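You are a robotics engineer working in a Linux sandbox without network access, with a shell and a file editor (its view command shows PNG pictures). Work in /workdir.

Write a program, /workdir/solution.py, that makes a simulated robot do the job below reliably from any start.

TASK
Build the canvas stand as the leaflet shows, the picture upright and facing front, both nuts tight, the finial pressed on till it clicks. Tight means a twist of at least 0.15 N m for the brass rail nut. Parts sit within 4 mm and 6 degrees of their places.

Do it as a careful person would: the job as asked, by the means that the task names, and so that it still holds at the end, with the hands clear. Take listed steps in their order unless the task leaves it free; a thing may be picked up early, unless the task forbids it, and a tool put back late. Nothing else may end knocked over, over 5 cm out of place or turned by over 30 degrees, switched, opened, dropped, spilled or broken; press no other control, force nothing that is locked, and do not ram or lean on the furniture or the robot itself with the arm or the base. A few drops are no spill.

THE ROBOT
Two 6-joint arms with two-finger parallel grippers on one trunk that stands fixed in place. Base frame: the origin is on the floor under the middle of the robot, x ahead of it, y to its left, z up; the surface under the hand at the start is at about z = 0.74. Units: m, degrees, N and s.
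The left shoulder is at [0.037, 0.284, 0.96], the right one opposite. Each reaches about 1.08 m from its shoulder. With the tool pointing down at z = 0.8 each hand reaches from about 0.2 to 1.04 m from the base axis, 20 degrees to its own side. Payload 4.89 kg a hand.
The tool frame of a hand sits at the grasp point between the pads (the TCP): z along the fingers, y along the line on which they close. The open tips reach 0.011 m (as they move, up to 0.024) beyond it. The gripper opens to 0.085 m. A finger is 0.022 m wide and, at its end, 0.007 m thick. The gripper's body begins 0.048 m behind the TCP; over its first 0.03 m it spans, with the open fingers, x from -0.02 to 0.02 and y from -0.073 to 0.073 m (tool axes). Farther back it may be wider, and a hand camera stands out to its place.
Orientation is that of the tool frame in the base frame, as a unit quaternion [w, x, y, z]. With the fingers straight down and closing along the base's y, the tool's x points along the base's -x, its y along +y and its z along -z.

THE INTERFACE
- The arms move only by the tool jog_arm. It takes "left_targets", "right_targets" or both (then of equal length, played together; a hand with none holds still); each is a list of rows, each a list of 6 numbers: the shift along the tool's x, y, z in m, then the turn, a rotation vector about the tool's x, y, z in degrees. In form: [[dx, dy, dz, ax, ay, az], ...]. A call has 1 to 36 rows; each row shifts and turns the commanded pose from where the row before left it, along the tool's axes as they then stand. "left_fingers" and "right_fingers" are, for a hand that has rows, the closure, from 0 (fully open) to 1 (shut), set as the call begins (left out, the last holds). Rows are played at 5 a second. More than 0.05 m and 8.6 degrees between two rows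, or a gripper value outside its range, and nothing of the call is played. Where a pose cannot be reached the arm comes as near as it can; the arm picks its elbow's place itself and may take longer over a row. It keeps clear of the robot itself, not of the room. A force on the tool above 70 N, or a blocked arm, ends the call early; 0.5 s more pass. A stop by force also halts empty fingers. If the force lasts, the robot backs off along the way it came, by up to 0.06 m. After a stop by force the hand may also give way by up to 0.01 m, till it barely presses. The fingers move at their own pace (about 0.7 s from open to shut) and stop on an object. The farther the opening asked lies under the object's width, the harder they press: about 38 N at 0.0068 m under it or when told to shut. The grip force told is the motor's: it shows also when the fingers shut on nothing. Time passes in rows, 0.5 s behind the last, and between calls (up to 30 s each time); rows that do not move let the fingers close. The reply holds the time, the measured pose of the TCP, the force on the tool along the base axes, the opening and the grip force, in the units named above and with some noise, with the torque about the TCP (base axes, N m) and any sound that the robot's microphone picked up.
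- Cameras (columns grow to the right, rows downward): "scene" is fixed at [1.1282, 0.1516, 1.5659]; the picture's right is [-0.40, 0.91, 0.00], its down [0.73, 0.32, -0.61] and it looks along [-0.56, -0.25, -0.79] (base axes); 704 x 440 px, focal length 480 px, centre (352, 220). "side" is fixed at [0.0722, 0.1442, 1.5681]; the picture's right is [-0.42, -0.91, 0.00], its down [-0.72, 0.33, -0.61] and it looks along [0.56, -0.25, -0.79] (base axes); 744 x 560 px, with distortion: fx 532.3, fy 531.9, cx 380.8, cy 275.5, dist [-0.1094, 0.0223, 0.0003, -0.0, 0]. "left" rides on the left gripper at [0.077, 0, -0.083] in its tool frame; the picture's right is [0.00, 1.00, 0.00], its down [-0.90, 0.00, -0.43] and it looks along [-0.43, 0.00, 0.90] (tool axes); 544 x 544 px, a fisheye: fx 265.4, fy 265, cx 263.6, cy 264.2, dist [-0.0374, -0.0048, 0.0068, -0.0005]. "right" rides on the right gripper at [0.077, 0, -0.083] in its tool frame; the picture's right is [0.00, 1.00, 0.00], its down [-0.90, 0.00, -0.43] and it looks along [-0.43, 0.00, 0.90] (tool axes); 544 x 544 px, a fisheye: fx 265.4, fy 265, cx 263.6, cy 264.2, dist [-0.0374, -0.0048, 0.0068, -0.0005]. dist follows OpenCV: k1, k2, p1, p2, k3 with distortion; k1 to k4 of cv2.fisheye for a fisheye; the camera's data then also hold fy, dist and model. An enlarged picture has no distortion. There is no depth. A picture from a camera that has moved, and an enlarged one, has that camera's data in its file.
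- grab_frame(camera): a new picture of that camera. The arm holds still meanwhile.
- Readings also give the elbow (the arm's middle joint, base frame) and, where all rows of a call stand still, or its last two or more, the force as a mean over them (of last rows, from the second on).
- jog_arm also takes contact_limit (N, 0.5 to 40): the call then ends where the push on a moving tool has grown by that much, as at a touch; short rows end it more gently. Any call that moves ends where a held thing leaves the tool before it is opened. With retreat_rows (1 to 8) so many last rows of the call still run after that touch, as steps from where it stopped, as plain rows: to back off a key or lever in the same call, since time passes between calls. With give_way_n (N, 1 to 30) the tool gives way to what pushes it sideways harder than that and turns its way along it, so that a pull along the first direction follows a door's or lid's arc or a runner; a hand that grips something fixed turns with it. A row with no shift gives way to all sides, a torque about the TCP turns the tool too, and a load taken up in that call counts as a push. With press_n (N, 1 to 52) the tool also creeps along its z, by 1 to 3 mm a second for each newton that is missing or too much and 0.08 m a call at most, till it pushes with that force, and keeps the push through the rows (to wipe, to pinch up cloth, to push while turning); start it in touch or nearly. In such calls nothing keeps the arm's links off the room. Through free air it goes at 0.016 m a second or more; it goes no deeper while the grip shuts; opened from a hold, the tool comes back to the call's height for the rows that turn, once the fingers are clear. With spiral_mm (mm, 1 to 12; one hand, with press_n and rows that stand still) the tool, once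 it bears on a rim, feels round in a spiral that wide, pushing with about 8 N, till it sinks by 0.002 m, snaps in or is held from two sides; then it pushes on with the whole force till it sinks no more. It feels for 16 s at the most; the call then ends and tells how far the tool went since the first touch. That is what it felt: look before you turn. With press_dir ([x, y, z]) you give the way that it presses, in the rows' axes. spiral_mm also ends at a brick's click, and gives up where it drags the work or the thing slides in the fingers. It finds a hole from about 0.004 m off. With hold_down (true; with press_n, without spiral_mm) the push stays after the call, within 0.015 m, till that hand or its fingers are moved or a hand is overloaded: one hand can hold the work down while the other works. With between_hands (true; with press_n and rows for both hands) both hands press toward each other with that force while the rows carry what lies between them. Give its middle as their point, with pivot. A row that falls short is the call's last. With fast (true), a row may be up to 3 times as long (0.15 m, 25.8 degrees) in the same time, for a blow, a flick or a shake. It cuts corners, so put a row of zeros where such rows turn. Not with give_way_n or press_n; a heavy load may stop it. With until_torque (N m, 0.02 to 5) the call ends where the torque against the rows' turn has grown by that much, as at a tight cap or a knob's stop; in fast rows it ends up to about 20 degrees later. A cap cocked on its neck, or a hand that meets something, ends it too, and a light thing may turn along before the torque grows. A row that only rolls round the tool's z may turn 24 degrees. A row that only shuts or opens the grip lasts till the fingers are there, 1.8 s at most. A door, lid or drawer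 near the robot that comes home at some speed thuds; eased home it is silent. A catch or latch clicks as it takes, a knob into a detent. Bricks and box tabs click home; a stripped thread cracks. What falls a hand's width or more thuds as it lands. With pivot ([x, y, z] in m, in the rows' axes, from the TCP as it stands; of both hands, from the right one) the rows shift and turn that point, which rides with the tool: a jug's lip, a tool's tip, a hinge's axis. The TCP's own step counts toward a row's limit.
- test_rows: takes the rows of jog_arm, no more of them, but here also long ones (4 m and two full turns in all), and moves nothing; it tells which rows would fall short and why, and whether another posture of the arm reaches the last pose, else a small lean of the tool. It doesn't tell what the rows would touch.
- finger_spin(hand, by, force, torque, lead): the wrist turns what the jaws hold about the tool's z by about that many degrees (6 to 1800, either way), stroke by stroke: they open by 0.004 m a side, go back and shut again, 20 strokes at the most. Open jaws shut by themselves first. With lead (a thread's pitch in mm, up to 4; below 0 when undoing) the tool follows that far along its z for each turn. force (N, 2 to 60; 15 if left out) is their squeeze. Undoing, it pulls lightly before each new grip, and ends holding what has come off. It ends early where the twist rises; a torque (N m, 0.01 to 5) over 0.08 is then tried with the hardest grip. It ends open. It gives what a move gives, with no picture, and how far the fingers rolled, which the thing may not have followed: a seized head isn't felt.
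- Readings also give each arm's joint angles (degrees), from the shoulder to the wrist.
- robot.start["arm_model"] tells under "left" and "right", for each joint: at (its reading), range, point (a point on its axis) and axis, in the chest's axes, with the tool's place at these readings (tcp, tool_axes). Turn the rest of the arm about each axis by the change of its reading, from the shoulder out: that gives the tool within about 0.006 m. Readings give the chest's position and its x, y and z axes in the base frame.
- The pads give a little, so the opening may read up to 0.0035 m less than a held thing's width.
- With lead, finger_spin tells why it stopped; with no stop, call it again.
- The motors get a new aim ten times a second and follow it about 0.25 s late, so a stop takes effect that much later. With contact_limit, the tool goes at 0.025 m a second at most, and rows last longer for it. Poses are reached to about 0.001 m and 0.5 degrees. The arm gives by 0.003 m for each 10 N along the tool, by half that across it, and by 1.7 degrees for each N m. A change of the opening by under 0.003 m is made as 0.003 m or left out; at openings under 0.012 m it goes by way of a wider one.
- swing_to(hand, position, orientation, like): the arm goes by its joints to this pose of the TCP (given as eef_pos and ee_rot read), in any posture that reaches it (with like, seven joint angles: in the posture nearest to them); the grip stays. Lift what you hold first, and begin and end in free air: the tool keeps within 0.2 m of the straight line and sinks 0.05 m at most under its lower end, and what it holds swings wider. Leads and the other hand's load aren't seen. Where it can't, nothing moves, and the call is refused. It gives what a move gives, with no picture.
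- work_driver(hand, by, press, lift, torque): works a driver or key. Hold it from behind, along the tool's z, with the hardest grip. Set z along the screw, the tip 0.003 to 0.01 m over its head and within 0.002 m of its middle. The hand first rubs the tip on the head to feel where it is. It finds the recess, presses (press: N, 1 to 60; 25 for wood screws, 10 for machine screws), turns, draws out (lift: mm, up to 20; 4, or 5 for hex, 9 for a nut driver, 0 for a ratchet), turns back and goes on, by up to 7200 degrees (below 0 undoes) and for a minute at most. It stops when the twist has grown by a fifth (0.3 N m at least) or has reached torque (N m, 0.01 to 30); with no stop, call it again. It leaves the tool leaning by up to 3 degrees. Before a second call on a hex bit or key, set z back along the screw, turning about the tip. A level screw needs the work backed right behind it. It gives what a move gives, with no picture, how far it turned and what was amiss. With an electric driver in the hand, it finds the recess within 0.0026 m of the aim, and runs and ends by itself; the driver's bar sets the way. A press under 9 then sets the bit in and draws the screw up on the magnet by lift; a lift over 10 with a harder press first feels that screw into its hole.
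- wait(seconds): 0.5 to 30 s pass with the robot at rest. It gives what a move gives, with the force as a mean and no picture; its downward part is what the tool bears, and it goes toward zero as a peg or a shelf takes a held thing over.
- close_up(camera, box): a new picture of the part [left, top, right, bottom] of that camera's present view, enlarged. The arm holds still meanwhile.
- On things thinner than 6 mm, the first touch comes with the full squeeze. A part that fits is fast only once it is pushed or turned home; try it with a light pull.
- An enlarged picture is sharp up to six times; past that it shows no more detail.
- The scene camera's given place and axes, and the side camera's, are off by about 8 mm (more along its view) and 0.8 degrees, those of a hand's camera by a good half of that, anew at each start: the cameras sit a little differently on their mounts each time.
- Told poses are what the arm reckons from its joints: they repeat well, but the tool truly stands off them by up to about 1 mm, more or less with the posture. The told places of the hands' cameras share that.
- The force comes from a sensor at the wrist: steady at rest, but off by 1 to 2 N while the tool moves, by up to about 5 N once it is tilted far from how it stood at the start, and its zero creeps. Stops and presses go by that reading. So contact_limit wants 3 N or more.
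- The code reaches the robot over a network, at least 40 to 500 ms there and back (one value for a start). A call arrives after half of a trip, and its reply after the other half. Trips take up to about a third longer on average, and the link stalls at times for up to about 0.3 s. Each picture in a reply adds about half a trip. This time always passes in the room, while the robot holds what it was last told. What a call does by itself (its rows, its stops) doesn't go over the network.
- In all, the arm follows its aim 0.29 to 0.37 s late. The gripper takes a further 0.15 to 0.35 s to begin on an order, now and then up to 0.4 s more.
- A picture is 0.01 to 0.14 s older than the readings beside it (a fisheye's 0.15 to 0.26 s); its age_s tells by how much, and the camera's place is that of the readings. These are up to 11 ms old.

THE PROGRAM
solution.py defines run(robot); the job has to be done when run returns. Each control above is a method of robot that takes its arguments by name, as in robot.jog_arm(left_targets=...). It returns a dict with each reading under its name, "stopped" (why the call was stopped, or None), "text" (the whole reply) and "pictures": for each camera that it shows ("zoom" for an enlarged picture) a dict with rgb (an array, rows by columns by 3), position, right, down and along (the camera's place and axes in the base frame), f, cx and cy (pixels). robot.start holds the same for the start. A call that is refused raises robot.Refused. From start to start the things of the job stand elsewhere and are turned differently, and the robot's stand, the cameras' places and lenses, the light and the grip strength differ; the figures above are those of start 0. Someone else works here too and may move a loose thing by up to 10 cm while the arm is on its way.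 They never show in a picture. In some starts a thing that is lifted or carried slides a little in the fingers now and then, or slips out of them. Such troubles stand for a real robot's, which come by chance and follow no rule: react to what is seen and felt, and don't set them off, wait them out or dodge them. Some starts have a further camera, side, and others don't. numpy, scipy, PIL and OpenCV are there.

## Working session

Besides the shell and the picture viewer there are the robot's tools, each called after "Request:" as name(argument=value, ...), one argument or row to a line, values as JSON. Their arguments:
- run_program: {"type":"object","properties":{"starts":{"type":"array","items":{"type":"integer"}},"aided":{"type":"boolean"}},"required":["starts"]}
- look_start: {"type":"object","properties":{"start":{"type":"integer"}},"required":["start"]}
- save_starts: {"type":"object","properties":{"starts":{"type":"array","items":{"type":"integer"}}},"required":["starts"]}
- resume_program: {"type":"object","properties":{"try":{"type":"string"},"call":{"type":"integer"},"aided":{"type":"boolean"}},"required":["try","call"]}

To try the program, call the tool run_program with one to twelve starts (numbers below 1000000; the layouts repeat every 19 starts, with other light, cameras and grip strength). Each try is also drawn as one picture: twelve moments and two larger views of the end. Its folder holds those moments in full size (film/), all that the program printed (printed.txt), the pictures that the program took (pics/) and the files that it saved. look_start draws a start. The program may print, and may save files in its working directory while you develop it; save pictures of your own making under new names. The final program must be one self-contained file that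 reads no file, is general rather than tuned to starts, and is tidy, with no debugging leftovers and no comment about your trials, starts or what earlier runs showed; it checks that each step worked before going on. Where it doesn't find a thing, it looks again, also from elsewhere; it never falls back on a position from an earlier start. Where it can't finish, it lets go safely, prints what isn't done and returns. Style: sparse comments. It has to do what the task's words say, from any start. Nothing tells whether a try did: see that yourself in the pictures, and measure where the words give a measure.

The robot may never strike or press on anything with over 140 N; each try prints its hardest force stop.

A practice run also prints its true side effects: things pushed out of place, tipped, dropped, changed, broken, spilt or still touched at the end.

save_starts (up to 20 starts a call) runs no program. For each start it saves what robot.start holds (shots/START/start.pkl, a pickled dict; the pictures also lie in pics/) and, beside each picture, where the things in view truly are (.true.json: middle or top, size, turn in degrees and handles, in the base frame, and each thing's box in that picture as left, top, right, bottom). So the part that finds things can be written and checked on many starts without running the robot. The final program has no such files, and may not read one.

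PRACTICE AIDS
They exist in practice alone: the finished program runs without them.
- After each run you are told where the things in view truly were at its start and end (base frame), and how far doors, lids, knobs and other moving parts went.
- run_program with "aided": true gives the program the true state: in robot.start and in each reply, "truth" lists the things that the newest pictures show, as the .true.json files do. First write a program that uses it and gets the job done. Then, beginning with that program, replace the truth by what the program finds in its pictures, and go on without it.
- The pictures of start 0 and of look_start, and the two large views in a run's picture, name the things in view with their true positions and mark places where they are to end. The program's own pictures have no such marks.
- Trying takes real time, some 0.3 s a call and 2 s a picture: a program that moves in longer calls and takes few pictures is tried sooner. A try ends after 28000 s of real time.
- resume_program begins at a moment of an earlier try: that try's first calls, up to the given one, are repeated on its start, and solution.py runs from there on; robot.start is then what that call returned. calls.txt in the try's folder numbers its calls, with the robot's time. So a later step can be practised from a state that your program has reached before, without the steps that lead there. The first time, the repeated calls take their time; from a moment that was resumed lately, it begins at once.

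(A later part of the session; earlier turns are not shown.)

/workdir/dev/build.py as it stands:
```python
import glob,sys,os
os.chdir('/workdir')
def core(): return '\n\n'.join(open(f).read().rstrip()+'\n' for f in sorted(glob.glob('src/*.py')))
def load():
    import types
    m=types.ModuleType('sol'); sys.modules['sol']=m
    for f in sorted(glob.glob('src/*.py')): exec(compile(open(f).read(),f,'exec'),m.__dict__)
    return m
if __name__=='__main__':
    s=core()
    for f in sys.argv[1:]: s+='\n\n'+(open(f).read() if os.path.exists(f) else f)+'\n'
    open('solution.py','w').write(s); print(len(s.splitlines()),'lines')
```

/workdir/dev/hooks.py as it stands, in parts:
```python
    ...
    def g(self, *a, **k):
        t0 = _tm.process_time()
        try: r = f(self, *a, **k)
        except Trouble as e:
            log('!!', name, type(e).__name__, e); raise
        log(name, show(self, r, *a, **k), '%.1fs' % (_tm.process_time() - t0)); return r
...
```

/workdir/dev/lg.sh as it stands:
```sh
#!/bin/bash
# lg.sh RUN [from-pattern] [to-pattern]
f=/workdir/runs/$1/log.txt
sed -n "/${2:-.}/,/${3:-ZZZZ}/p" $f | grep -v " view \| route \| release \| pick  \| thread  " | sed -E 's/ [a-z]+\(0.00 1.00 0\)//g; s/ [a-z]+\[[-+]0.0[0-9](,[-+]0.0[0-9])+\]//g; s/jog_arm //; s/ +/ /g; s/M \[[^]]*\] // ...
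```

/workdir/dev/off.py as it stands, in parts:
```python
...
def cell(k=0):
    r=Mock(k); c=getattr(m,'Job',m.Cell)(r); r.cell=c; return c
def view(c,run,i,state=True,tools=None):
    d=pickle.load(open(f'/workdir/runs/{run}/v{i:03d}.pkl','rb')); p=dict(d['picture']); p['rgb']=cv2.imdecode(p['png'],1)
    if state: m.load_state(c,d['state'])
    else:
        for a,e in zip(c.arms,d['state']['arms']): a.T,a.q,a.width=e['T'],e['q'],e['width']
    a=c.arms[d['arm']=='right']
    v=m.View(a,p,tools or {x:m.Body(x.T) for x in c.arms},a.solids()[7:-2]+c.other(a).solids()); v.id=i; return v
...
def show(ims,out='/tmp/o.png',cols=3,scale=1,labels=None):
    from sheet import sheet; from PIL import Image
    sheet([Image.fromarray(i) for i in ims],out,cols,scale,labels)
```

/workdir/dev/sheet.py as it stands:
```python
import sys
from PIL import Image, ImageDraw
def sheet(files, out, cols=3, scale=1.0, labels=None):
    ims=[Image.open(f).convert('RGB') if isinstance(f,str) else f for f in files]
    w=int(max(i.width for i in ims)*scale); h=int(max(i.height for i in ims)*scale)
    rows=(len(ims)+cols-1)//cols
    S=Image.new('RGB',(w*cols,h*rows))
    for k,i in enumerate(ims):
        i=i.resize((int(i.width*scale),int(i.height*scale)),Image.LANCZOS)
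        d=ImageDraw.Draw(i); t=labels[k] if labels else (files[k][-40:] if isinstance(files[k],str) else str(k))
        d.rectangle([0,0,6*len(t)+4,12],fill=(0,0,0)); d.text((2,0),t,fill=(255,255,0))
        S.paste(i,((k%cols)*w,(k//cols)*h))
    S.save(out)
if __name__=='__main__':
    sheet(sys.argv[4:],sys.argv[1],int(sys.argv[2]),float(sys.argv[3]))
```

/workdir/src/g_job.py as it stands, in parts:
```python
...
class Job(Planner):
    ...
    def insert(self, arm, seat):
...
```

```bash
cd /workdir && W=210 dev/lg.sh 019_start0 "MARK 7" | grep -v " [a-z]*\[[-+]\| sight \| fit \|_fingers.: 0.[0-9]*} ->.*/0 $" | cut -d' ' -f3-
```

```text
c320 == MARK 7 call 320
c326 l 7 d [ 0.3 -0.5 27.9] {'lim': 6} -> [549.2 -33.8 767.9] F [ 0.3 -0.3 0.8] w 34.3/0 
c327 l 1 d [0 0 0] {'left_fingers': 0.77} -> [549.2 -33.8 767.9] F [ 0.3 -0.1 0.9] w 26.9/37 
c329 l 16 d [ -18.5 -136. 14.9] -> [ 399.3 -105.7 802.7] F [ 0.3 -0.2 0.5] w 26.9/36 
c334 set_down
c337 r 17 d [ 252.9 -179.3 237.8] -> [ 400.1 -104.2 837.5] F [ 0.5 -0.3 0.8] w 33.9/0 
c342 r 1 d [0 0 0] {'right_fingers': 0.77} -> [ 400.2 -104.7 768.6] F [ 0.8 -0.6 0.9] w 26.9/36 
c343 r 5 d [ 0. 0. -50.] -> [ 400.7 -104.4 819. ] F [ 0.6 -0.2 -0.3] w 26.9/37 
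c344 vantage left [ 22. 37. 81. 119. 28. 37.]
c345 l 23 d [ 176.6 -507.9 593.9] -> [ 584.5 -162.2 1002.5] F [ 1.7 -4. -2.5] w 34.7/0 
c347 measure seat->part [ 0.51 -1.39 32.81 0.45 0.96 0.11] foot [ 593.8 -186.9 0.1]
c353 measure seat->part [ 0.29 -0.3 14.71 -0.47 -0.39 0.31] foot [ 594.1 -187.2 0.3]
c357 finger_spin r 1 d [0 0 0] {'hand': 'right', 'by': 1800, 'force': 15, 'torque': 0.25, 'lead': 1} -> [ 515. -257.1 990.7] F [ 1. -0.3 0.4] w 40.6/0 fingers rolled: 1060.0 strokes: 7
finger_spin r 1 d [0 0 0] {'hand': 'right', 'by': 1800, 'force': 15, 'torque': 0.25, 'lead': 1} -> [ 515.6 -258.3 990. ] F [ 0.7 -0.3 0.7] w 38.2/0 fingers rolled: 900.0 strokes: 6
finger_spin r 1 d [0 0 0] {'hand': 'right', 'by': 1800, 'force': 15, 'torque': 0.25, 'lead': 1} -> [ 516.2 -257.9 989.3] F [ 0.4 -0.7 1.1] w 38.2/0 fingers rolled: 240.0 strokes: 4 stopped: the twis
r 7 d [ 0. -0. -70.] -> [ 516.8 -270.6 1058.6] F [ 0.9 -0.3 0.7] w 38.2/0 
== MARK 8 call 361
r 7 d [ 0.3 -0.2 27.4] {'lim': 6} -> [ 839.1 -239.7 768.7] F [ 0.5 -1.1 1. ] w 30.4/0 
r 1 d [0 0 0] {'right_fingers': 0.82} -> [ 838.9 -239.6 768.7] F [ 0.4 -1.2 1.4] w 21.8/37 
r 36 d [ 44.5 130.7 12.2] -> [799.5 -86.7 803.7] F [ 0.7 -0.5 1. ] w 21.8/36 
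r 3 d [ 6.1 -0. 27.6] -> [799.3 -84.9 774.4] F [ 0.6 -0.3 0.1] w 21.8/37 
r 11 d [ 3.7 -0.2 10. ] {'lim': 3.5} -> [800.2 -86. 768.5] F [ 0.8 -0.6 2.1] w 21.8/37 row 10 TOUCH
r 7 d [ 0. -0. -70.] -> [ 807.9 -100.9 836. ] F [ 0.3 -0.4 1.4] w 30.0/0 
set_down
plan mast left cost 0.6 w 22 at [ 0. -22.5 242.6] z [ 0.2 -0.4 -0.9] cam [ 0.4 -0.8 0.5] skew 0 stop False
r 22 d [ 507.4 -83.5 -472.8] -> [ 527.9 -585.1 1243.9] F [ 0.6 -0.8 0.6] w 30.0/0 
l 22 d [ 311.5 -180.4 534.6] -> [772.7 -37.2 829.2] F [ 0.5 -2.8 -0.6] w 29.6/0 
l 1 d [0 0 0] {'left_fingers': 0.82} -> [787.6 -66.1 769. ] F [ 0.5 -3.1 -0.6] w 21.8/37 
l 5 d [ 24.8 0.1 -43.4] -> [787.7 -65.7 818.8] F [ 1. -2.8 -1.7] w 21.8/37 
l 36 d [ 265.5 -202.6 -234.5] -> [ 596.9 -277.2 1226.4] F [ 1.5 -4.2 -2.5] w 21.8/37 
l 3 d [ 4.6 -0.3 3.7] -> [ 597. -277.7 1220.4] F [ 1. -4.6 -2. ] w 21.8/37 
r 12 d [116.7 162. 218.6] -> [ 511.6 -356. 1063.9] F [ 2.6 -0.2 -0.2] w 30.0/0 
measure seat->part [ -1.12 -1.51 218.44 -0.17 0.13 -0.14] foot [ 592.7 -187.6 -0.3]
l 2 d [ 6.1 -0.6 4.5] -> [ 596.7 -276.1 1212.6] F [ 1.3 -4.3 -1.2] w 21.8/37 
measure seat->part [ -1.19 -1.26 210.38 -0.27 0.07 -0.21] foot [ 592.3 -187.3 -0.2]
l 4 d [ 6.4 -1. 3.9] {'lim': 9} -> [ 595.6 -274.5 1205.6] F [ 1.1 -4.1 -1.5] w 21.8/37 
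measure seat->part [ -0.78 0.66 202.92 0.37 0.15 0.31] foot [ 592.3 -187.5 0.2]
l 2 d [ 1.1 -0. 1.7] -> [ 595.3 -276.4 1203.5] F [ 1.1 -4.8 -1.3] w 21.8/37 
l 9 d [6.9 0.1 4.1] {'lim': 6} -> [ 595.5 -275.1 1195.8] F [ 1.2 -3.5 -1.8] w 21.8/37 
l 36 d [93.1 0.3 53.3] {'lim': 9} -> [ 594.2 -254.1 1089.2] F [ 2.5 -4.1 -2.1] w 21.8/37 
l 3 d [5.2 0. 3. ] {'lim': 9} -> [ 594.4 -253.4 1083.3] F [ 1.5 -5.1 -1.4] w 21.8/37 
measure seat->part [ 0.99 0.53 78.46 0.15 -0.03 0.19] foot [ 592.9 -187.3 0.5]
l 1 d [0.3 0.9 0.3] -> [ 595.7 -252.3 1083.3] F [ 0.9 -4.5 -2.4] w 21.8/37 
l 9 d [7.3 0. 4.2] {'lim': 6} -> [ 595.1 -251.7 1074.9] F [ 1.1 -4.7 -1.8] w 21.8/37 
l 13 d [31.1 0.5 17.8] {'lim': 9} -> [ 594.7 -244.7 1039.1] F [ 1.5 -3.9 -1.5] w 21.8/37 
measure seat->part [ 0.95 0.24 34.1 0.17 -0.09 0.22] foot [ 592.8 -186.9 0.7]
l 2 d [1.5 0.7 1.4] -> [ 595.6 -244.9 1036.8] F [ 1.3 -3.3 -1.5] w 21.8/37 
l 8 d [6.8 0. 3.9] {'lim': 6} -> [ 595.6 -244. 1030. ] F [ 0.8 -3.1 -0.9] w 21.8/38 
l 7 d [ -0. -0. -70.] -> [ 594.1 -187.1 1052.1] F [ 1.3 -5.1 -1.6] w 30.0/0 
== MARK 9 call 416
vantage right [ 11. 11. 94. 71. 82. -95.]
picture 32 (np.True_, np.True_)
r 31 d [36. 10. 47.9] -> [ 329.3 -144.5 998.8] F [ 0.6 -1. 0.7] w 24.2/0 
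r 8 d [ 0.2 -0.3 28. ] {'lim': 6} -> [ 330.3 -146.7 927.9] F [ 0.8 -0.9 1. ] w 24.2/0 
r 1 d [0 0 0] {'right_fingers': 0.89} -> [ 330.3 -146.6 927.7] F [ 0.9 -1. 0.7] w 16.0/28 
r 5 d [ -0.2 0.2 -50. ] -> [ 329.6 -146.9 978.1] F [ 0.3 -0.2 -0.8] w 16.0/28 
vantage left [17. 63. 44. 63. 36. 67.]
l 22 d [ 67.7 -503.9 631.1] -> [ 657.5 -107.3 864.9] F [ 1.1 -2. -1.4] w 30.0/0 
measure seat->part [ 0.51 -15.67 31.82 0.65 0.14 -0.68] foot [ 594.2 -186.6 -0.7]
r 4 d [ -1. -18.3 11.7] -> [ 550.3 -245.5 1035.4] F [ 0.1 -0.1 0.1] w 16.0/28 
r 4 d [ 0.5 -0.7 6.5] {'lim': 7} -> [ 549.5 -244.2 1028.6] F [0.4 0.2 0.3] w 16.0/28 
measure seat->part [ 1.06 -1.06 12.95 -0.28 -0.16 0.17] foot [ 594.3 -187. -0.6]
r 7 d [ -0. 0. -70.] -> [ 550.5 -256.4 1084.2] F [ 1. -0.4 0.7] w 24.6/0 
== MARK 10 call 446
r 7 d [ 0.1 -0.8 27.7] {'lim': 6} -> [305.5 -42.4 769.7] F [ 0.4 -0.4 0.8] w 60.5/0 
r 1 d [0 0 0] {'right_fingers': 0.47} -> [305.4 -42.4 769.7] F [ 0.4 -0.5 0.6] w 51.9/37 
r 5 d [ -0.1 0.1 -50. ] -> [304.9 -41.9 819.8] F [ 0.3 -0.6 0.5] w 51.9/37 
r 17 d [ 362.6 -117.5 -310.6] -> [ 595.6 -272.9 1101. ] F [ 0.2 -0.5 0.7] w 51.9/37 
vantage left [17. 40. 55. 87. 29. 26.]
l 12 d [ 216. -63.8 -115.3] -> [ 673.7 -128.7 1121.7] F [ 0.5 -4.3 -2.8] w 30.0/0 
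measure seat->part [ 1.18 0.17 64.97 -0.2 0.5 -0.28] foot [ 592.3 -186.1 -1.1]
measure seat->part [ 0.22 2.07 45.83 -0.09 0.34 -0.1 ] foot [ 592.6 -186.6 -0.2]
r 2 d [ 0.5 0.3 -0.5] {'lim': 7} -> [ 597.6 -263.4 1072.2] F [ 0.2 -0.8 0.5] w 51.9/37 
r 9 d [ 0. -0. 8.] {'lim': 4} -> [ 595.4 -262.8 1068.8] F [ 0.2 -0.9 1.2] w 51.9/36 row 6 TOUCH
r 2 d [0.2 0.2 2.3] -> [ 595.5 -262.5 1071.1] F [ 0.4 -0.7 0.8] w 51.9/37 
measure seat->part [ 0.23 -0.51 -1.94 0.45 0.13 0.02] foot [ 593.2 -186.4 -0. ]
r 7 d [ 0. -0. -70.] -> [ 595.6 -268.4 1105.1] F [ 0.3 -0.2 0.7] w 59.7/0 
confirm seat->part [ 0.46 -0.12 -3.24 -1.58 -0.27 0.18] foot [ 593.4 -186.5 -0.5]
== MARK 11 call 484
plan pot left cost 0.4 w 45 at [ 0. 0. 41.9] z [ 0. 0. -1.] cam [ 0. -1. -0.] skew 0 stop False
l 5 d [ 0.1 0.3 -50. ] -> [403.8 -8.6 832.2] F [ 0. -0.3 0.2] w 44.1/29 
vantage right [ 42. 23. 149. 220. 124. 26.]
r 29 d [320. 122.1 -77.2] -> [ 386.7 -128.1 906.3] F [ 1.7 -1.1 -1.2] w 59.7/0 
measure seat->part [ 0.87 -0.55 11.88 0.01 -0.31 -0.02] foot [ 593.3 -186.9 -0.1]
confirm seat->part [ 0.06 0.3 0.22 0.11 0.03 -0. ] foot [ 592.9 -186.9 -0. ]
== MARK 12 call 511
r 29 d [131.9 -15.2 40.1] -> [469.2 -49.3 837.4] F [ 0. -0.5 0. ] w 31.6/0 
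r 8 d [ 0.1 -0.2 28.3] {'lim': 6} -> [470.7 -50.4 767. ] F [ 0. -0.4 -0.2] w 31.6/0 
r 1 d [0 0 0] {'right_fingers': 0.79} -> [470.7 -50.4 767. ] F [ 0.1 -0.6 0.2] w 23.8/29 
r 5 d [ -0.1 -0.4 -50. ] -> [470.7 -50.2 816.8] F [ 0. -1. 0.2] w 23.8/30 
r 36 d [ 179.1 -82.3 -309.5] -> [ 593.9 -273.3 1104.5] F [ 0.2 -0.3 0.7] w 23.8/29 
vantage left [20. 43. 56. 97. 28. 34.]
l 22 d [ 108.8 -578.8 525.2] -> [ 664.3 -173.1 1089.6] F [ 0.3 -4. -2.4] w 53.0/0 
r 3 d [ 0.1 -3.5 7.7] -> [ 594.4 -275.2 1096.2] F [ 0.4 -0.3 0.6] w 23.8/30 
measure seat->part [ 0.34 -0.1 22.38 -0.17 -0.7 -0.39] foot [ 593.2 -188.5 0.3]
measure seat->part [ 0.51 0.08 15.38 -0.03 0.21 0.29] foot [ 593.1 -188.5 0.2]
r 8 d [ 0.1 -0. 7.7] {'lim': 6} -> [ 594.9 -272.3 1078.5] F [ 1.1 -0.6 0.5] w 23.8/30 
r 11 d [ 0.3 -0. 21.1] {'lim': 25} -> [ 596.2 -270.4 1067.4] F [ 0.7 -4.1 21.4] w 23.8/29 heard: snap
r 7 d [ 0. -0. -70.] -> [ 594.7 -280.7 1126.7] F [ 0.4 -0.6 0.5] w 32.4/0 
== MARK 13 call 539
```

View /workdir/runs/019_start0/film.png

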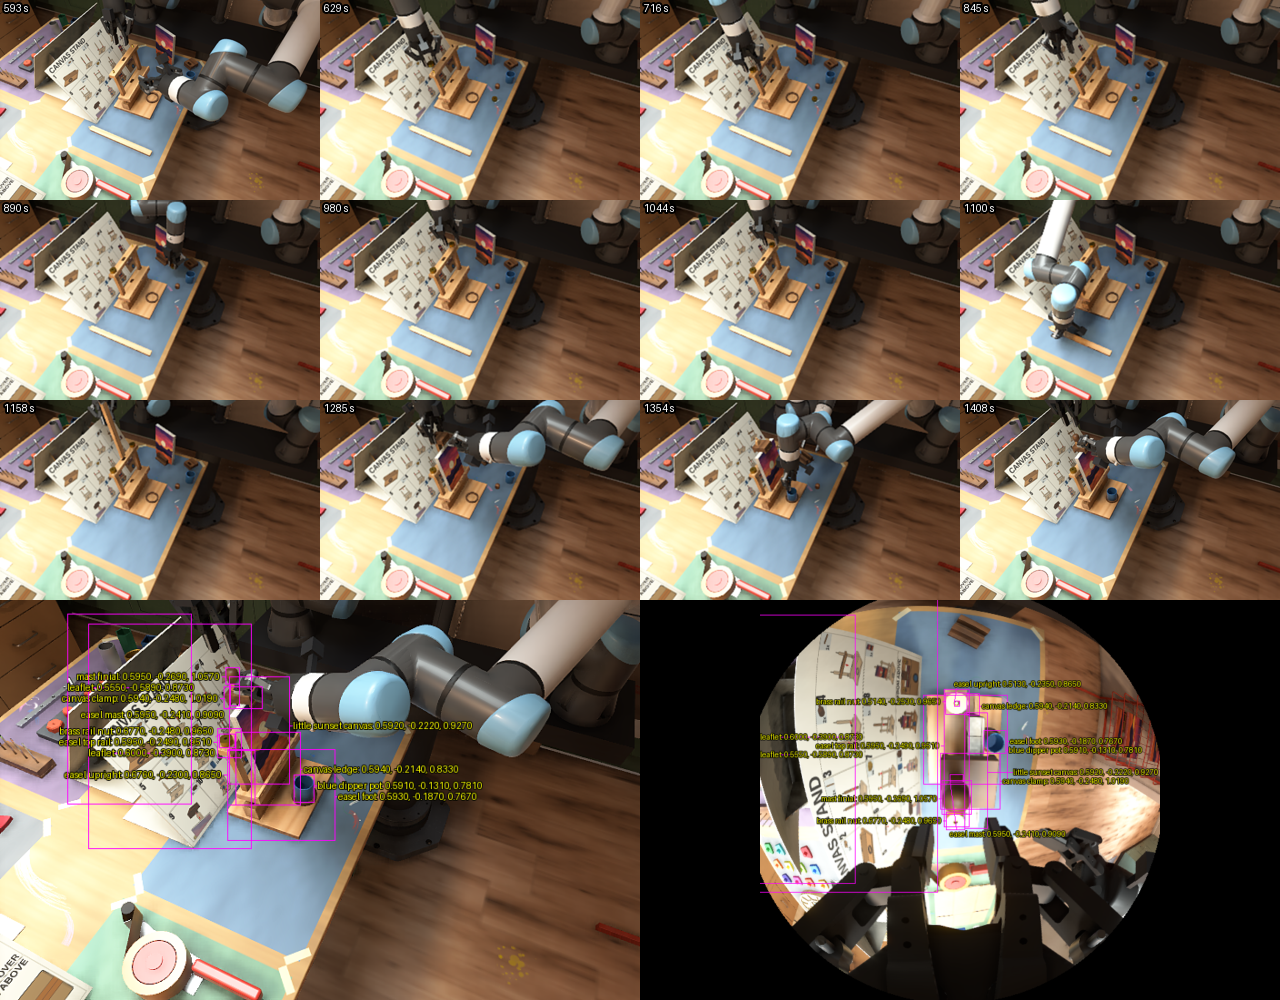

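```bash
cd /workdir && W=330 dev/lg.sh 019_start0 "MARK 9" | grep  "measure\|confirm\|MARK\|TOUCH\|heard\| fit \|lim" | sed -E 's/ (upright|peg|nut)\([^)]*\)//g; s/views //; s/foot \[.*//' | cut -d' ' -f3- | cut -c1-170; grep "fit " runs/019_start0/log.txt | tail -1 | cut -c1-60
```

```text
== MARK 9 call 416
fit 22 [32] canvas(0.92 0.91 110)
fit 23 [33] canvas(0.92 0.79 98)
fit 24 [34] canvas(0.91 0.79 90)
r 8 d [ 0.2 -0.3 28. ] {'lim': 6} -> [ 330.3 -146.7 927.9] F [ 0.8 -0.9 1. ] w 24.2/0 
fit 25 [35, 36] canvas(0.89 0.88 68) foot(0.73 0.68 53) ledge(0.82 0.53 45) rail(0.71 0.58 22) mast(0.38 1.00 6)
measure seat->part [ 0.51 -15.67 31.82 0.65 0.14 -0.68] 
fit 26 [37, 38] canvas(0.87 0.83 68) foot(0.82 1.00 88) ledge(0.78 0.29 35) rail(0.58 0.27 11)
measure seat->part [-1.03 0.77 18.64 0.48 0.16 0.08] 
r 4 d [ 0.5 -0.7 6.5] {'lim': 7} -> [ 549.5 -244.2 1028.6] F [0.4 0.2 0.3] w 16.0/28 
fit 27 [39, 40] canvas(0.89 1.00 70) foot(0.86 1.00 89) ledge(0.77 0.61 30) rail(0.62 0.35 13)
measure seat->part [ 1.06 -1.06 12.95 -0.28 -0.16 0.17] 
r 9 d [-0.1 -0.1 8.4] {'lim': 4} -> [ 550.1 -242.5 1018.8] F [0.6 0. 0.2] w 16.0/28 
r 4 d [-0. -0.1 7.2] {'lim': 3} -> [ 550.2 -241.8 1016.3] F [ 0.5 -0.4 1.3] w 16.0/28 row 4 TOUCH
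fit 28 [41, 42] canvas(0.85 0.37 55) foot(0.84 1.00 92) ledge(0.80 0.88 32) rail(0.55 0.26 11)
measure seat->part [-2.79 -1.86 -0.53 -1.03 0.68 -0.63] 
fit 29 [43, 44] foot(0.82 0.86 107) ledge(0.87 0.89 68) rail(0.71 0.73 25) mast(0.18 1.00 2) canvas(0.76 0.05 112)
confirm seat->part [-4.46 -1.56 -4.36 -1.55 1.46 -0.8 ] 
== MARK 10 call 446
fit 30 [45] clamp(0.94 0.98 125)
fit 31 [46] clamp(0.91 0.96 85)
r 7 d [ 0.1 -0.8 27.7] {'lim': 6} -> [305.5 -42.4 769.7] F [ 0.4 -0.4 0.8] w 60.5/0 
fit 32 [47, 48] clamp(0.95 0.97 166) foot(0.00 0.00 0) ledge(0.00 0.00 0) rail(0.00 0.00 0) mast(0.71 1.00 30) canvas(0.65 0.03 22)
measure seat->part [ 1.18 0.17 64.97 -0.2 0.5 -0.28] 
fit 33 [49, 50] clamp(0.96 0.97 180) ledge(0.00 0.00 0) rail(0.00 0.00 0) mast(0.43 1.00 6) canvas(0.39 0.00 9)
measure seat->part [-0.15 0.92 54.57 -0.24 -0.02 0.42] 
r 4 d [-1. 0.1 8.6] {'lim': 7} -> [ 597.2 -267.9 1082.1] F [ 0.7 -0.6 0.8] w 51.9/37 
fit 34 [51, 52] clamp(0.95 1.00 183) ledge(0.00 0.00 0) rail(0.00 0.00 0) mast(0.33 1.00 4) canvas(0.53 0.00 9)
measure seat->part [ 0.22 2.07 45.83 -0.09 0.34 -0.1 ] 
r 9 d [-0. -0. 8.7] {'lim': 4} -> [ 597.6 -263.4 1072.1] F [ 0.1 -0.5 0.5] w 51.9/37 
r 2 d [ 0.5 0.3 -0.5] {'lim': 7} -> [ 597.6 -263.4 1072.2] F [ 0.2 -0.8 0.5] w 51.9/37 
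fit 35 [53, 54] clamp(0.95 1.00 184) ledge(0.00 0.00 0) rail(0.00 0.00 0) canvas(0.71 0.00 20)
measure seat->part [-1.85 0.84 34.96 -0.03 -0.43 -0.16] 
r 9 d [ 0. -0. 8.] {'lim': 4} -> [ 595.4 -262.8 1068.8] F [ 0.2 -0.9 1.2] w 51.9/36 row 6 TOUCH
r 3 d [-0.6 -0.7 4.2] {'lim': 7} -> [ 596.1 -262.5 1072.2] F [ 0.6 -0.5 0.7] w 51.9/37 
fit 36 [55, 56] clamp(0.95 1.00 186) ledge(0.00 0.00 0) rail(0.00 0.00 0) canvas(0.70 0.00 19)
measure seat->part [-0.27 -0.3 35.74 -0.21 0.05 -0.06] 
r 9 d [-0.1 0. 8.6] {'lim': 4} -> [ 595.2 -261.8 1061.8] F [ 0.4 -1. 0.9] w 51.9/37 
r 16 d [-0.2 0.1 30. ] {'lim': 4} -> [ 595. -256.3 1036.4] F [ 0.3 -0.8 1.8] w 51.9/37 row 16 TOUCH
fit 37 [57, 58] clamp(0.93 0.93 156) ledge(0.00 0.00 0) rail(0.00 0.00 0) mast(0.63 1.00 44) canvas(0.47 0.00 9)
measure seat->part [ 0.23 -0.51 -1.94 0.45 0.13 0.02] 
fit 38 [59, 60] foot(0.00 0.00 0) ledge(0.00 0.00 0) rail(0.00 0.00 0) mast(0.58 1.00 44) canvas(0.48 0.00 11) clamp(0.95 0.93 211)
confirm seat->part [ 0.46 -0.12 -3.24 -1.58 -0.27 0.18] 
== MARK 11 call 484
fit 39 [61] pot(0.89 0.99 67)
fit 40 [62] pot(0.88 0.98 58)
l 8 d [ 0.1 0.1 28. ] {'lim': 6} -> [404.3 -9.2 781.8] F [-0.8 0.6 1. ] w 52.6/0 
fit 41 [63, 64] pot(0.87 0.88 60) foot(0.85 0.81 125) ledge(0.00 0.00 0) rail(0.00 0.00 0) canvas(0.00 0.00 0) clamp(0.00 0.00 0)
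measure seat->part [-0.37 0.33 30.12 0.44 -0. 0.45] 
fit 42 [65, 66] pot(0.87 0.86 65) foot(0.83 1.00 106) ledge(0.00 0.00 0) rail(0.00 0.00 0) canvas(0.00 0.00 0) clamp(0.00 0.00 0)
measure seat->part [-0.7 0.1 19.99 0.24 0.43 -0.07] 
l 4 d [-0.1 -0.4 8. ] {'lim': 7} -> [ 591. -130. 809.] F [0. 0.1 1.1] w 44.1/29 
fit 43 [67, 68] pot(0.89 1.00 81) foot(0.85 1.00 99) ledge(0.00 0.00 0) rail(0.00 0.00 0) canvas(0.00 0.00 0) clamp(0.00 0.00 0)
measure seat->part [ 0.87 -0.55 11.88 0.01 -0.31 -0.02] 
l 8 d [-0.1 -0. 7.8] {'lim': 4} -> [ 591.2 -130.8 799.3] F [-0.1 0. 1.1] w 44.1/29 
l 4 d [-0.1 -0. 6.6] {'lim': 3} -> [ 591.3 -131.1 798.1] F [ 0. -0.1 1.3] w 44.1/29 row 3 TOUCH
fit 44 [69, 70] pot(0.84 0.77 52) foot(0.86 1.00 101) ledge(0.00 0.00 0) rail(0.00 0.00 0) canvas(0.00 0.00 0) clamp(0.00 0.00 0)
measure seat->part [-0.1 0.09 0.47 -0.4 0.27 -0.07] 
fit 45 [71, 72] foot(0.89 0.94 114) ledge(0.43 0.00 6) rail(0.00 0.00 0) canvas(0.00 0.00 0) clamp(0.00 0.00 0) pot(0.93 0.79 115)
confirm seat->part [ 0.06 0.3 0.22 0.11 0.03 -0. ] 
== MARK 12 call 511
fit 46 [73] finial(0.71 0.95 20)
fit 47 [74] finial(0.71 0.95 20)
r 8 d [ 0.1 -0.2 28.3] {'lim': 6} -> [470.7 -50.4 767. ] F [ 0. -0.4 -0.2] w 31.6/0 
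fit 48 [75, 76] finial(0.43 0.01 10) foot(0.25 -0.00 3) ledge(0.00 0.00 0) rail(0.00 0.00 0) mast(0.75 1.00 45) canvas(0.00 0.00 0) clamp(0.81 0.70 43) pot(0.00 0.00 0)
measure seat->part [-0.13 -3.32 30.16 0.35 0.03 0.12] 
fit 49 [77, 78] finial(0.54 0.13 15) ledge(0.00 0.00 0) rail(0.00 0.00 0) mast(0.67 1.00 34) canvas(0.00 0.00 0) clamp(0.83 0.69 39) pot(0.00 0.00 0)
measure seat->part [ 0.34 -0.1 22.38 -0.17 -0.7 -0.39] 
r 4 d [ 0. -0. 7.9] {'lim': 9} -> [ 594. -274.4 1089.8] F [-0.1 -0.1 0.8] w 23.8/29 
fit 50 [79, 80] finial(0.46 1.00 12) ledge(0.00 0.00 0) rail(0.00 0.00 0) mast(0.68 1.00 30) canvas(0.00 0.00 0) clamp(0.79 0.52 30) pot(0.00 0.00 0)
measure seat->part [ 0.51 0.08 15.38 -0.03 0.21 0.29] 
r 8 d [ 0.1 -0. 7.7] {'lim': 6} -> [ 594.9 -272.3 1078.5] F [ 1.1 -0.6 0.5] w 23.8/30 
r 11 d [ 0.3 -0. 21.1] {'lim': 25} -> [ 596.2 -270.4 1067.4] F [ 0.7 -4.1 21.4] w 23.8/29 heard: snap
fit 51 [81, 82] finial(0.56 0.08 14) ledge(0.00 0.00 0) rail(0.00 0.00 0) canvas(0.00 0.00 0) clamp(0.85 0.90 50) pot(0.00 0.00 0)
measure seat->part [-3.72 0.69 -1.9 -0.2 0.81 0.48] 
fit 52 [83, 84] foot(0.60 0.92 12) ledge(0.00 0.00 0) rail(0.33 0.01 4) mast(0.33 1.00 5) canvas(0.00 0.00 0) clamp(0.88 0.82 99) pot(0.00 0.00 0) finial(0.47 0.08 25)
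confirm seat->part [-1.7 0.08 -3.45 0.27 -7.52 -0.03] 
== MARK 13 call 539
1407.4 c539 fit 52 views [83, 84] foot(0.60 0.92 12) upright
```

```bash
cd /workdir && python3 dev/sheet.py /tmp/o.png 3 0.62 runs/019_start0/f027*.jpg runs/019_start0/f029*.jpg runs/019_start0/f034*.jpg runs/019_start0/f049_078.jpg runs/019_start0/f052*.jpg
```

```text
(no output)
```

View /tmp/o.png

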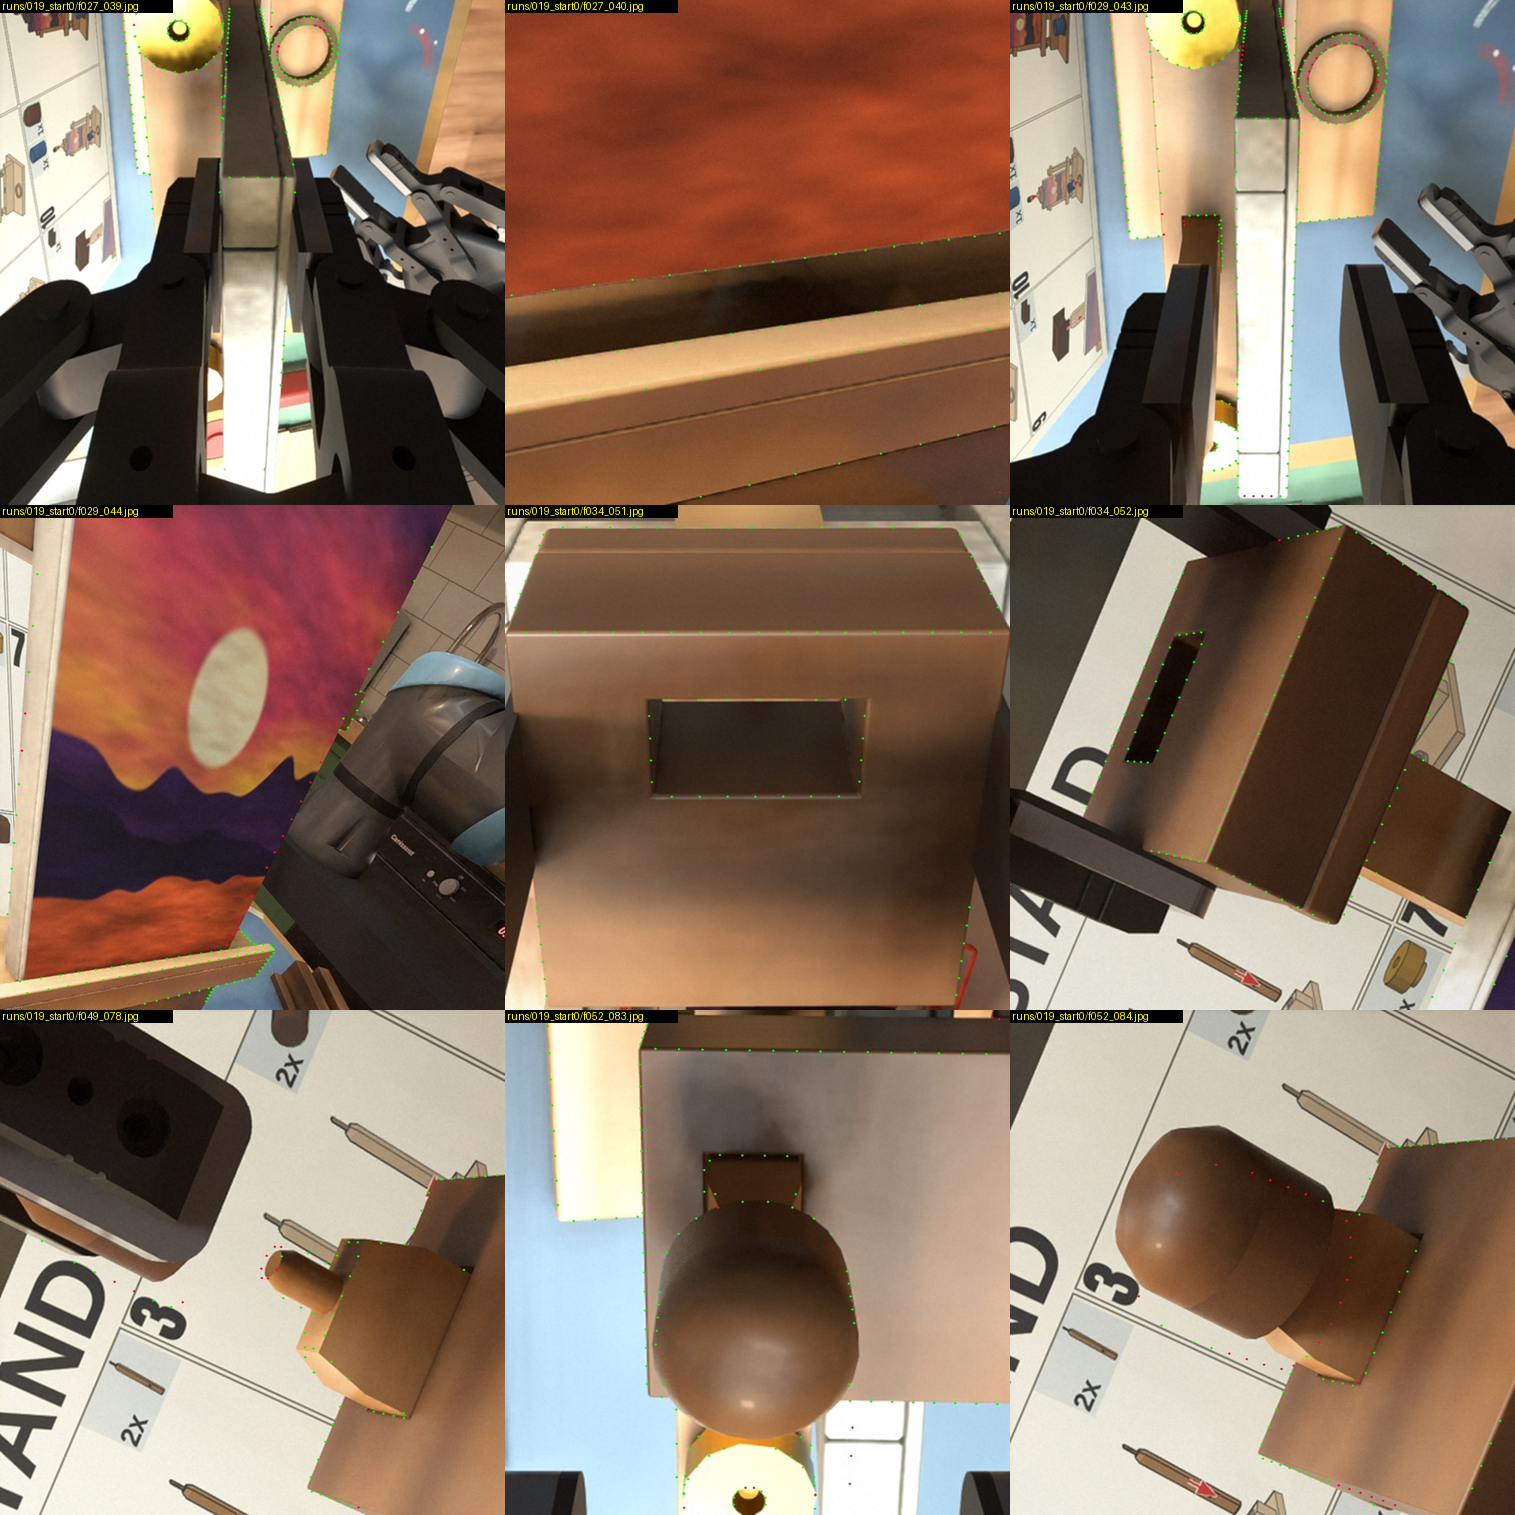

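```bash
cd /workdir && python3 - <<'EOF'
import sys; sys.path.insert(0,'/workdir/dev')
from off import *
from PIL import Image
c=cell(0)
ims=[np.array(Image.open(f'runs/004_start0/leaf{k}.png').convert('RGB')) for k in range(7)]
print([i.shape for i in ims])
show([cv2.resize(i,(380,380)) for i in ims]+[cv2.resize(view(c,'019_start0',73).raw,(380,380))],cols=4)
EOF
```

```text
[(544, 544, 3), (544, 544, 3), (544, 544, 3), (544, 544, 3), (544, 544, 3), (544, 544, 3), (544, 544, 3)]
```

View /tmp/o.png

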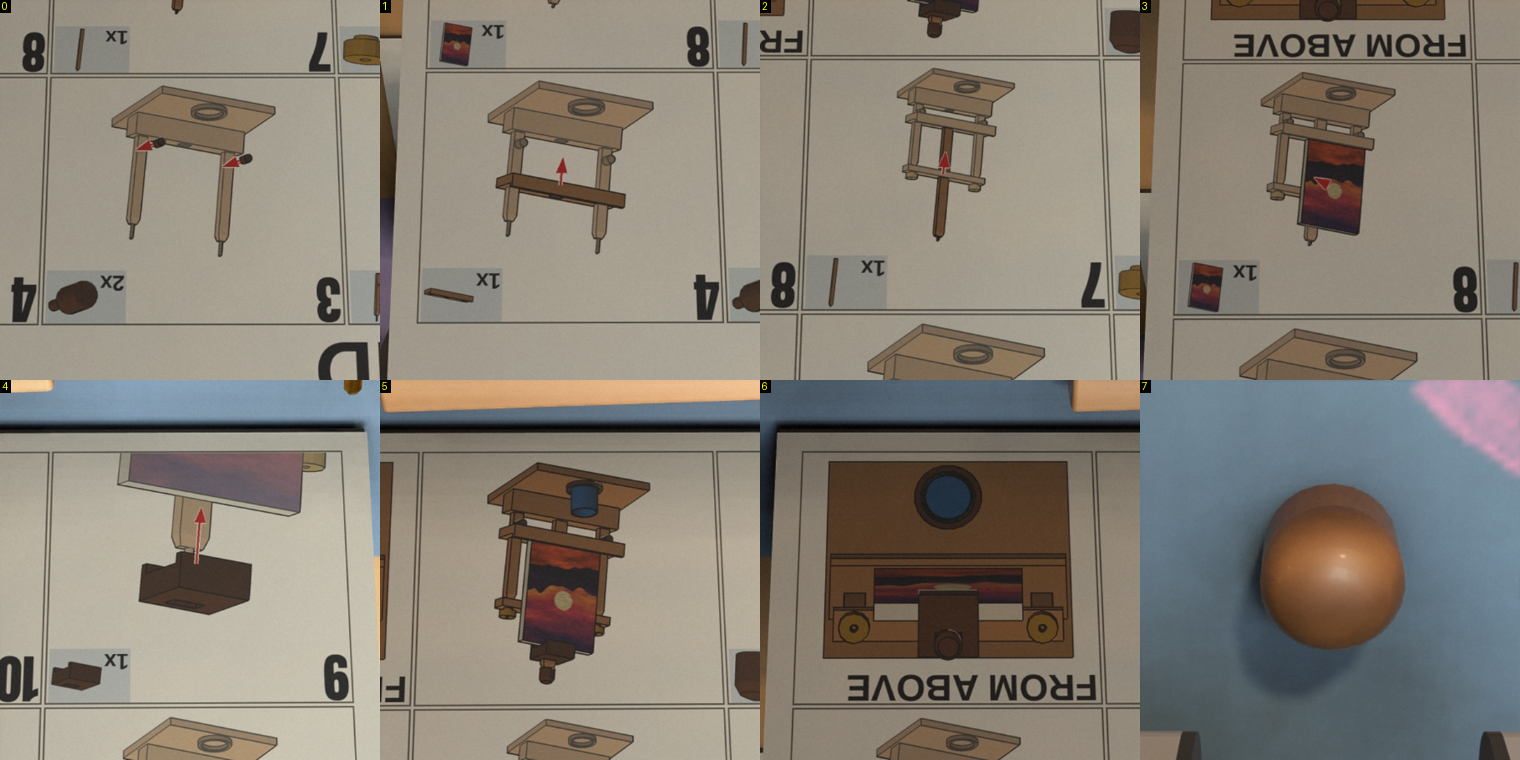

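```bash
cd /workdir && python3 - <<'EOF'
import cv2,numpy as np
im=cv2.imread('runs/004_start0/leaf6.png'); s=544/380
src=np.float32([[829-760,461-380],[1067-760,461-380],[1073.5-760,657.5-380],[823.5-760,657.5-380]])*s
K=5; H=cv2.getPerspectiveTransform(src,np.float32([[10,10],[226,10],[226,190],[10,190]])*K)
R=cv2.warpPerspective(im,H,(236*K,200*K),flags=cv2.INTER_CUBIC); g=R.astype(float).sum(2)
def dips(p):
    p=cv2.GaussianBlur(p[:,None],(0,0),1.5)[:,0]; d=cv2.GaussianBlur(p[:,None],(0,0),6)[:,0]-p
    return [round(i/K,1) for i in range(3,len(p)-3) if d[i]>5 and d[i]==d[i-3:i+4].max()]
for x in (-100,-82,-45,-20,0): 
    c=int((118+x)*K); print('x',x,[round(y-100,1) for y in dips(g[:,c-3:c+4].mean(1))])
for y in (25,48,70): 
    r=int((100+y)*K); print('y',y,[round(x-118,1) for x in dips(g[r-3:r+4].mean(0))])
c,s_=np.cos(np.radians(10)),np.sin(np.radians(10))
f=lambda y,z:round(32.1+y*c+(z-30)*s_,1)
print('lip top',f(-41,83),f(-34.5,83),'ledge front bottom',f(-41,60),'canvas(-23.5): front bottom',f(-31.5,76),'front top',f(-31.5,256),'back top',f(-15.5,256),'clamp front top',f(-41,274),'rail top',f(-14,199),f(14,199),'nut',f(0,214))
cv2.imwrite('/tmp/o.png',cv2.convertScaleAbs(R,alpha=1.8))
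EOF
```

```text
x -100 [-99.0, -89.4, -2.6, 1.0, 7.8, 45.6, 48.0, 75.6, 90.2, 95.6]
x -82 [-99.0, -89.6, -7.4, -2.6, 1.0, 7.8, 32.8, 39.2, 45.4, 48.2, 51.2, 61.4, 65.4, 67.4, 77.4, 90.0, 97.8]
x -45 [-99.0, -89.6, -68.6, -40.8, -2.8, 1.0, 7.8, 10.6, 18.4, 25.2, 30.8, 39.0, 41.4, 47.8, 57.6, 75.6, 90.0]
x -20 [-99.0, -89.4, -78.4, -69.6, -66.0, -63.6, -41.6, -33.2, -2.8, 1.0, 7.6, 10.4, 18.0, 22.8, 26.2, 28.4, 31.2, 34.2, 62.8, 89.8]
x 0 [-99.0, -89.4, -85.6, -80.0, -76.6, -58.2, -35.2, -31.6, -26.2, -7.6, -2.8, 1.0, 7.8, 10.4, 14.8, 18.6, 22.4, 31.2, 34.2, 63.8, 66.8, 72.0, 83.4, 91.4]
y 25 [-108.2, -104.4, -97.0, -65.2, -58.2, 18.6, 64.6, 103.8, 107.4]
y 48 [-108.2, -104.4, -100.4, -82.6, -65.6, -45.0, -26.2, 4.8, 25.6, 65.0, 72.8, 82.4, 99.6, 103.8, 107.4]
y 70 [-108.2, -100.6, -94.4, -70.6, -26.2, -18.0, -11.6, -9.4, 7.0, 10.6, 25.6, 69.8, 93.4, 99.8, 107.4]
lip top 0.9 7.3 ledge front bottom -3.1 canvas(-23.5): front bottom 9.1 front top 40.3 back top 56.1 clamp front top 34.1 rail top 47.7 75.2 nut 64.1
```

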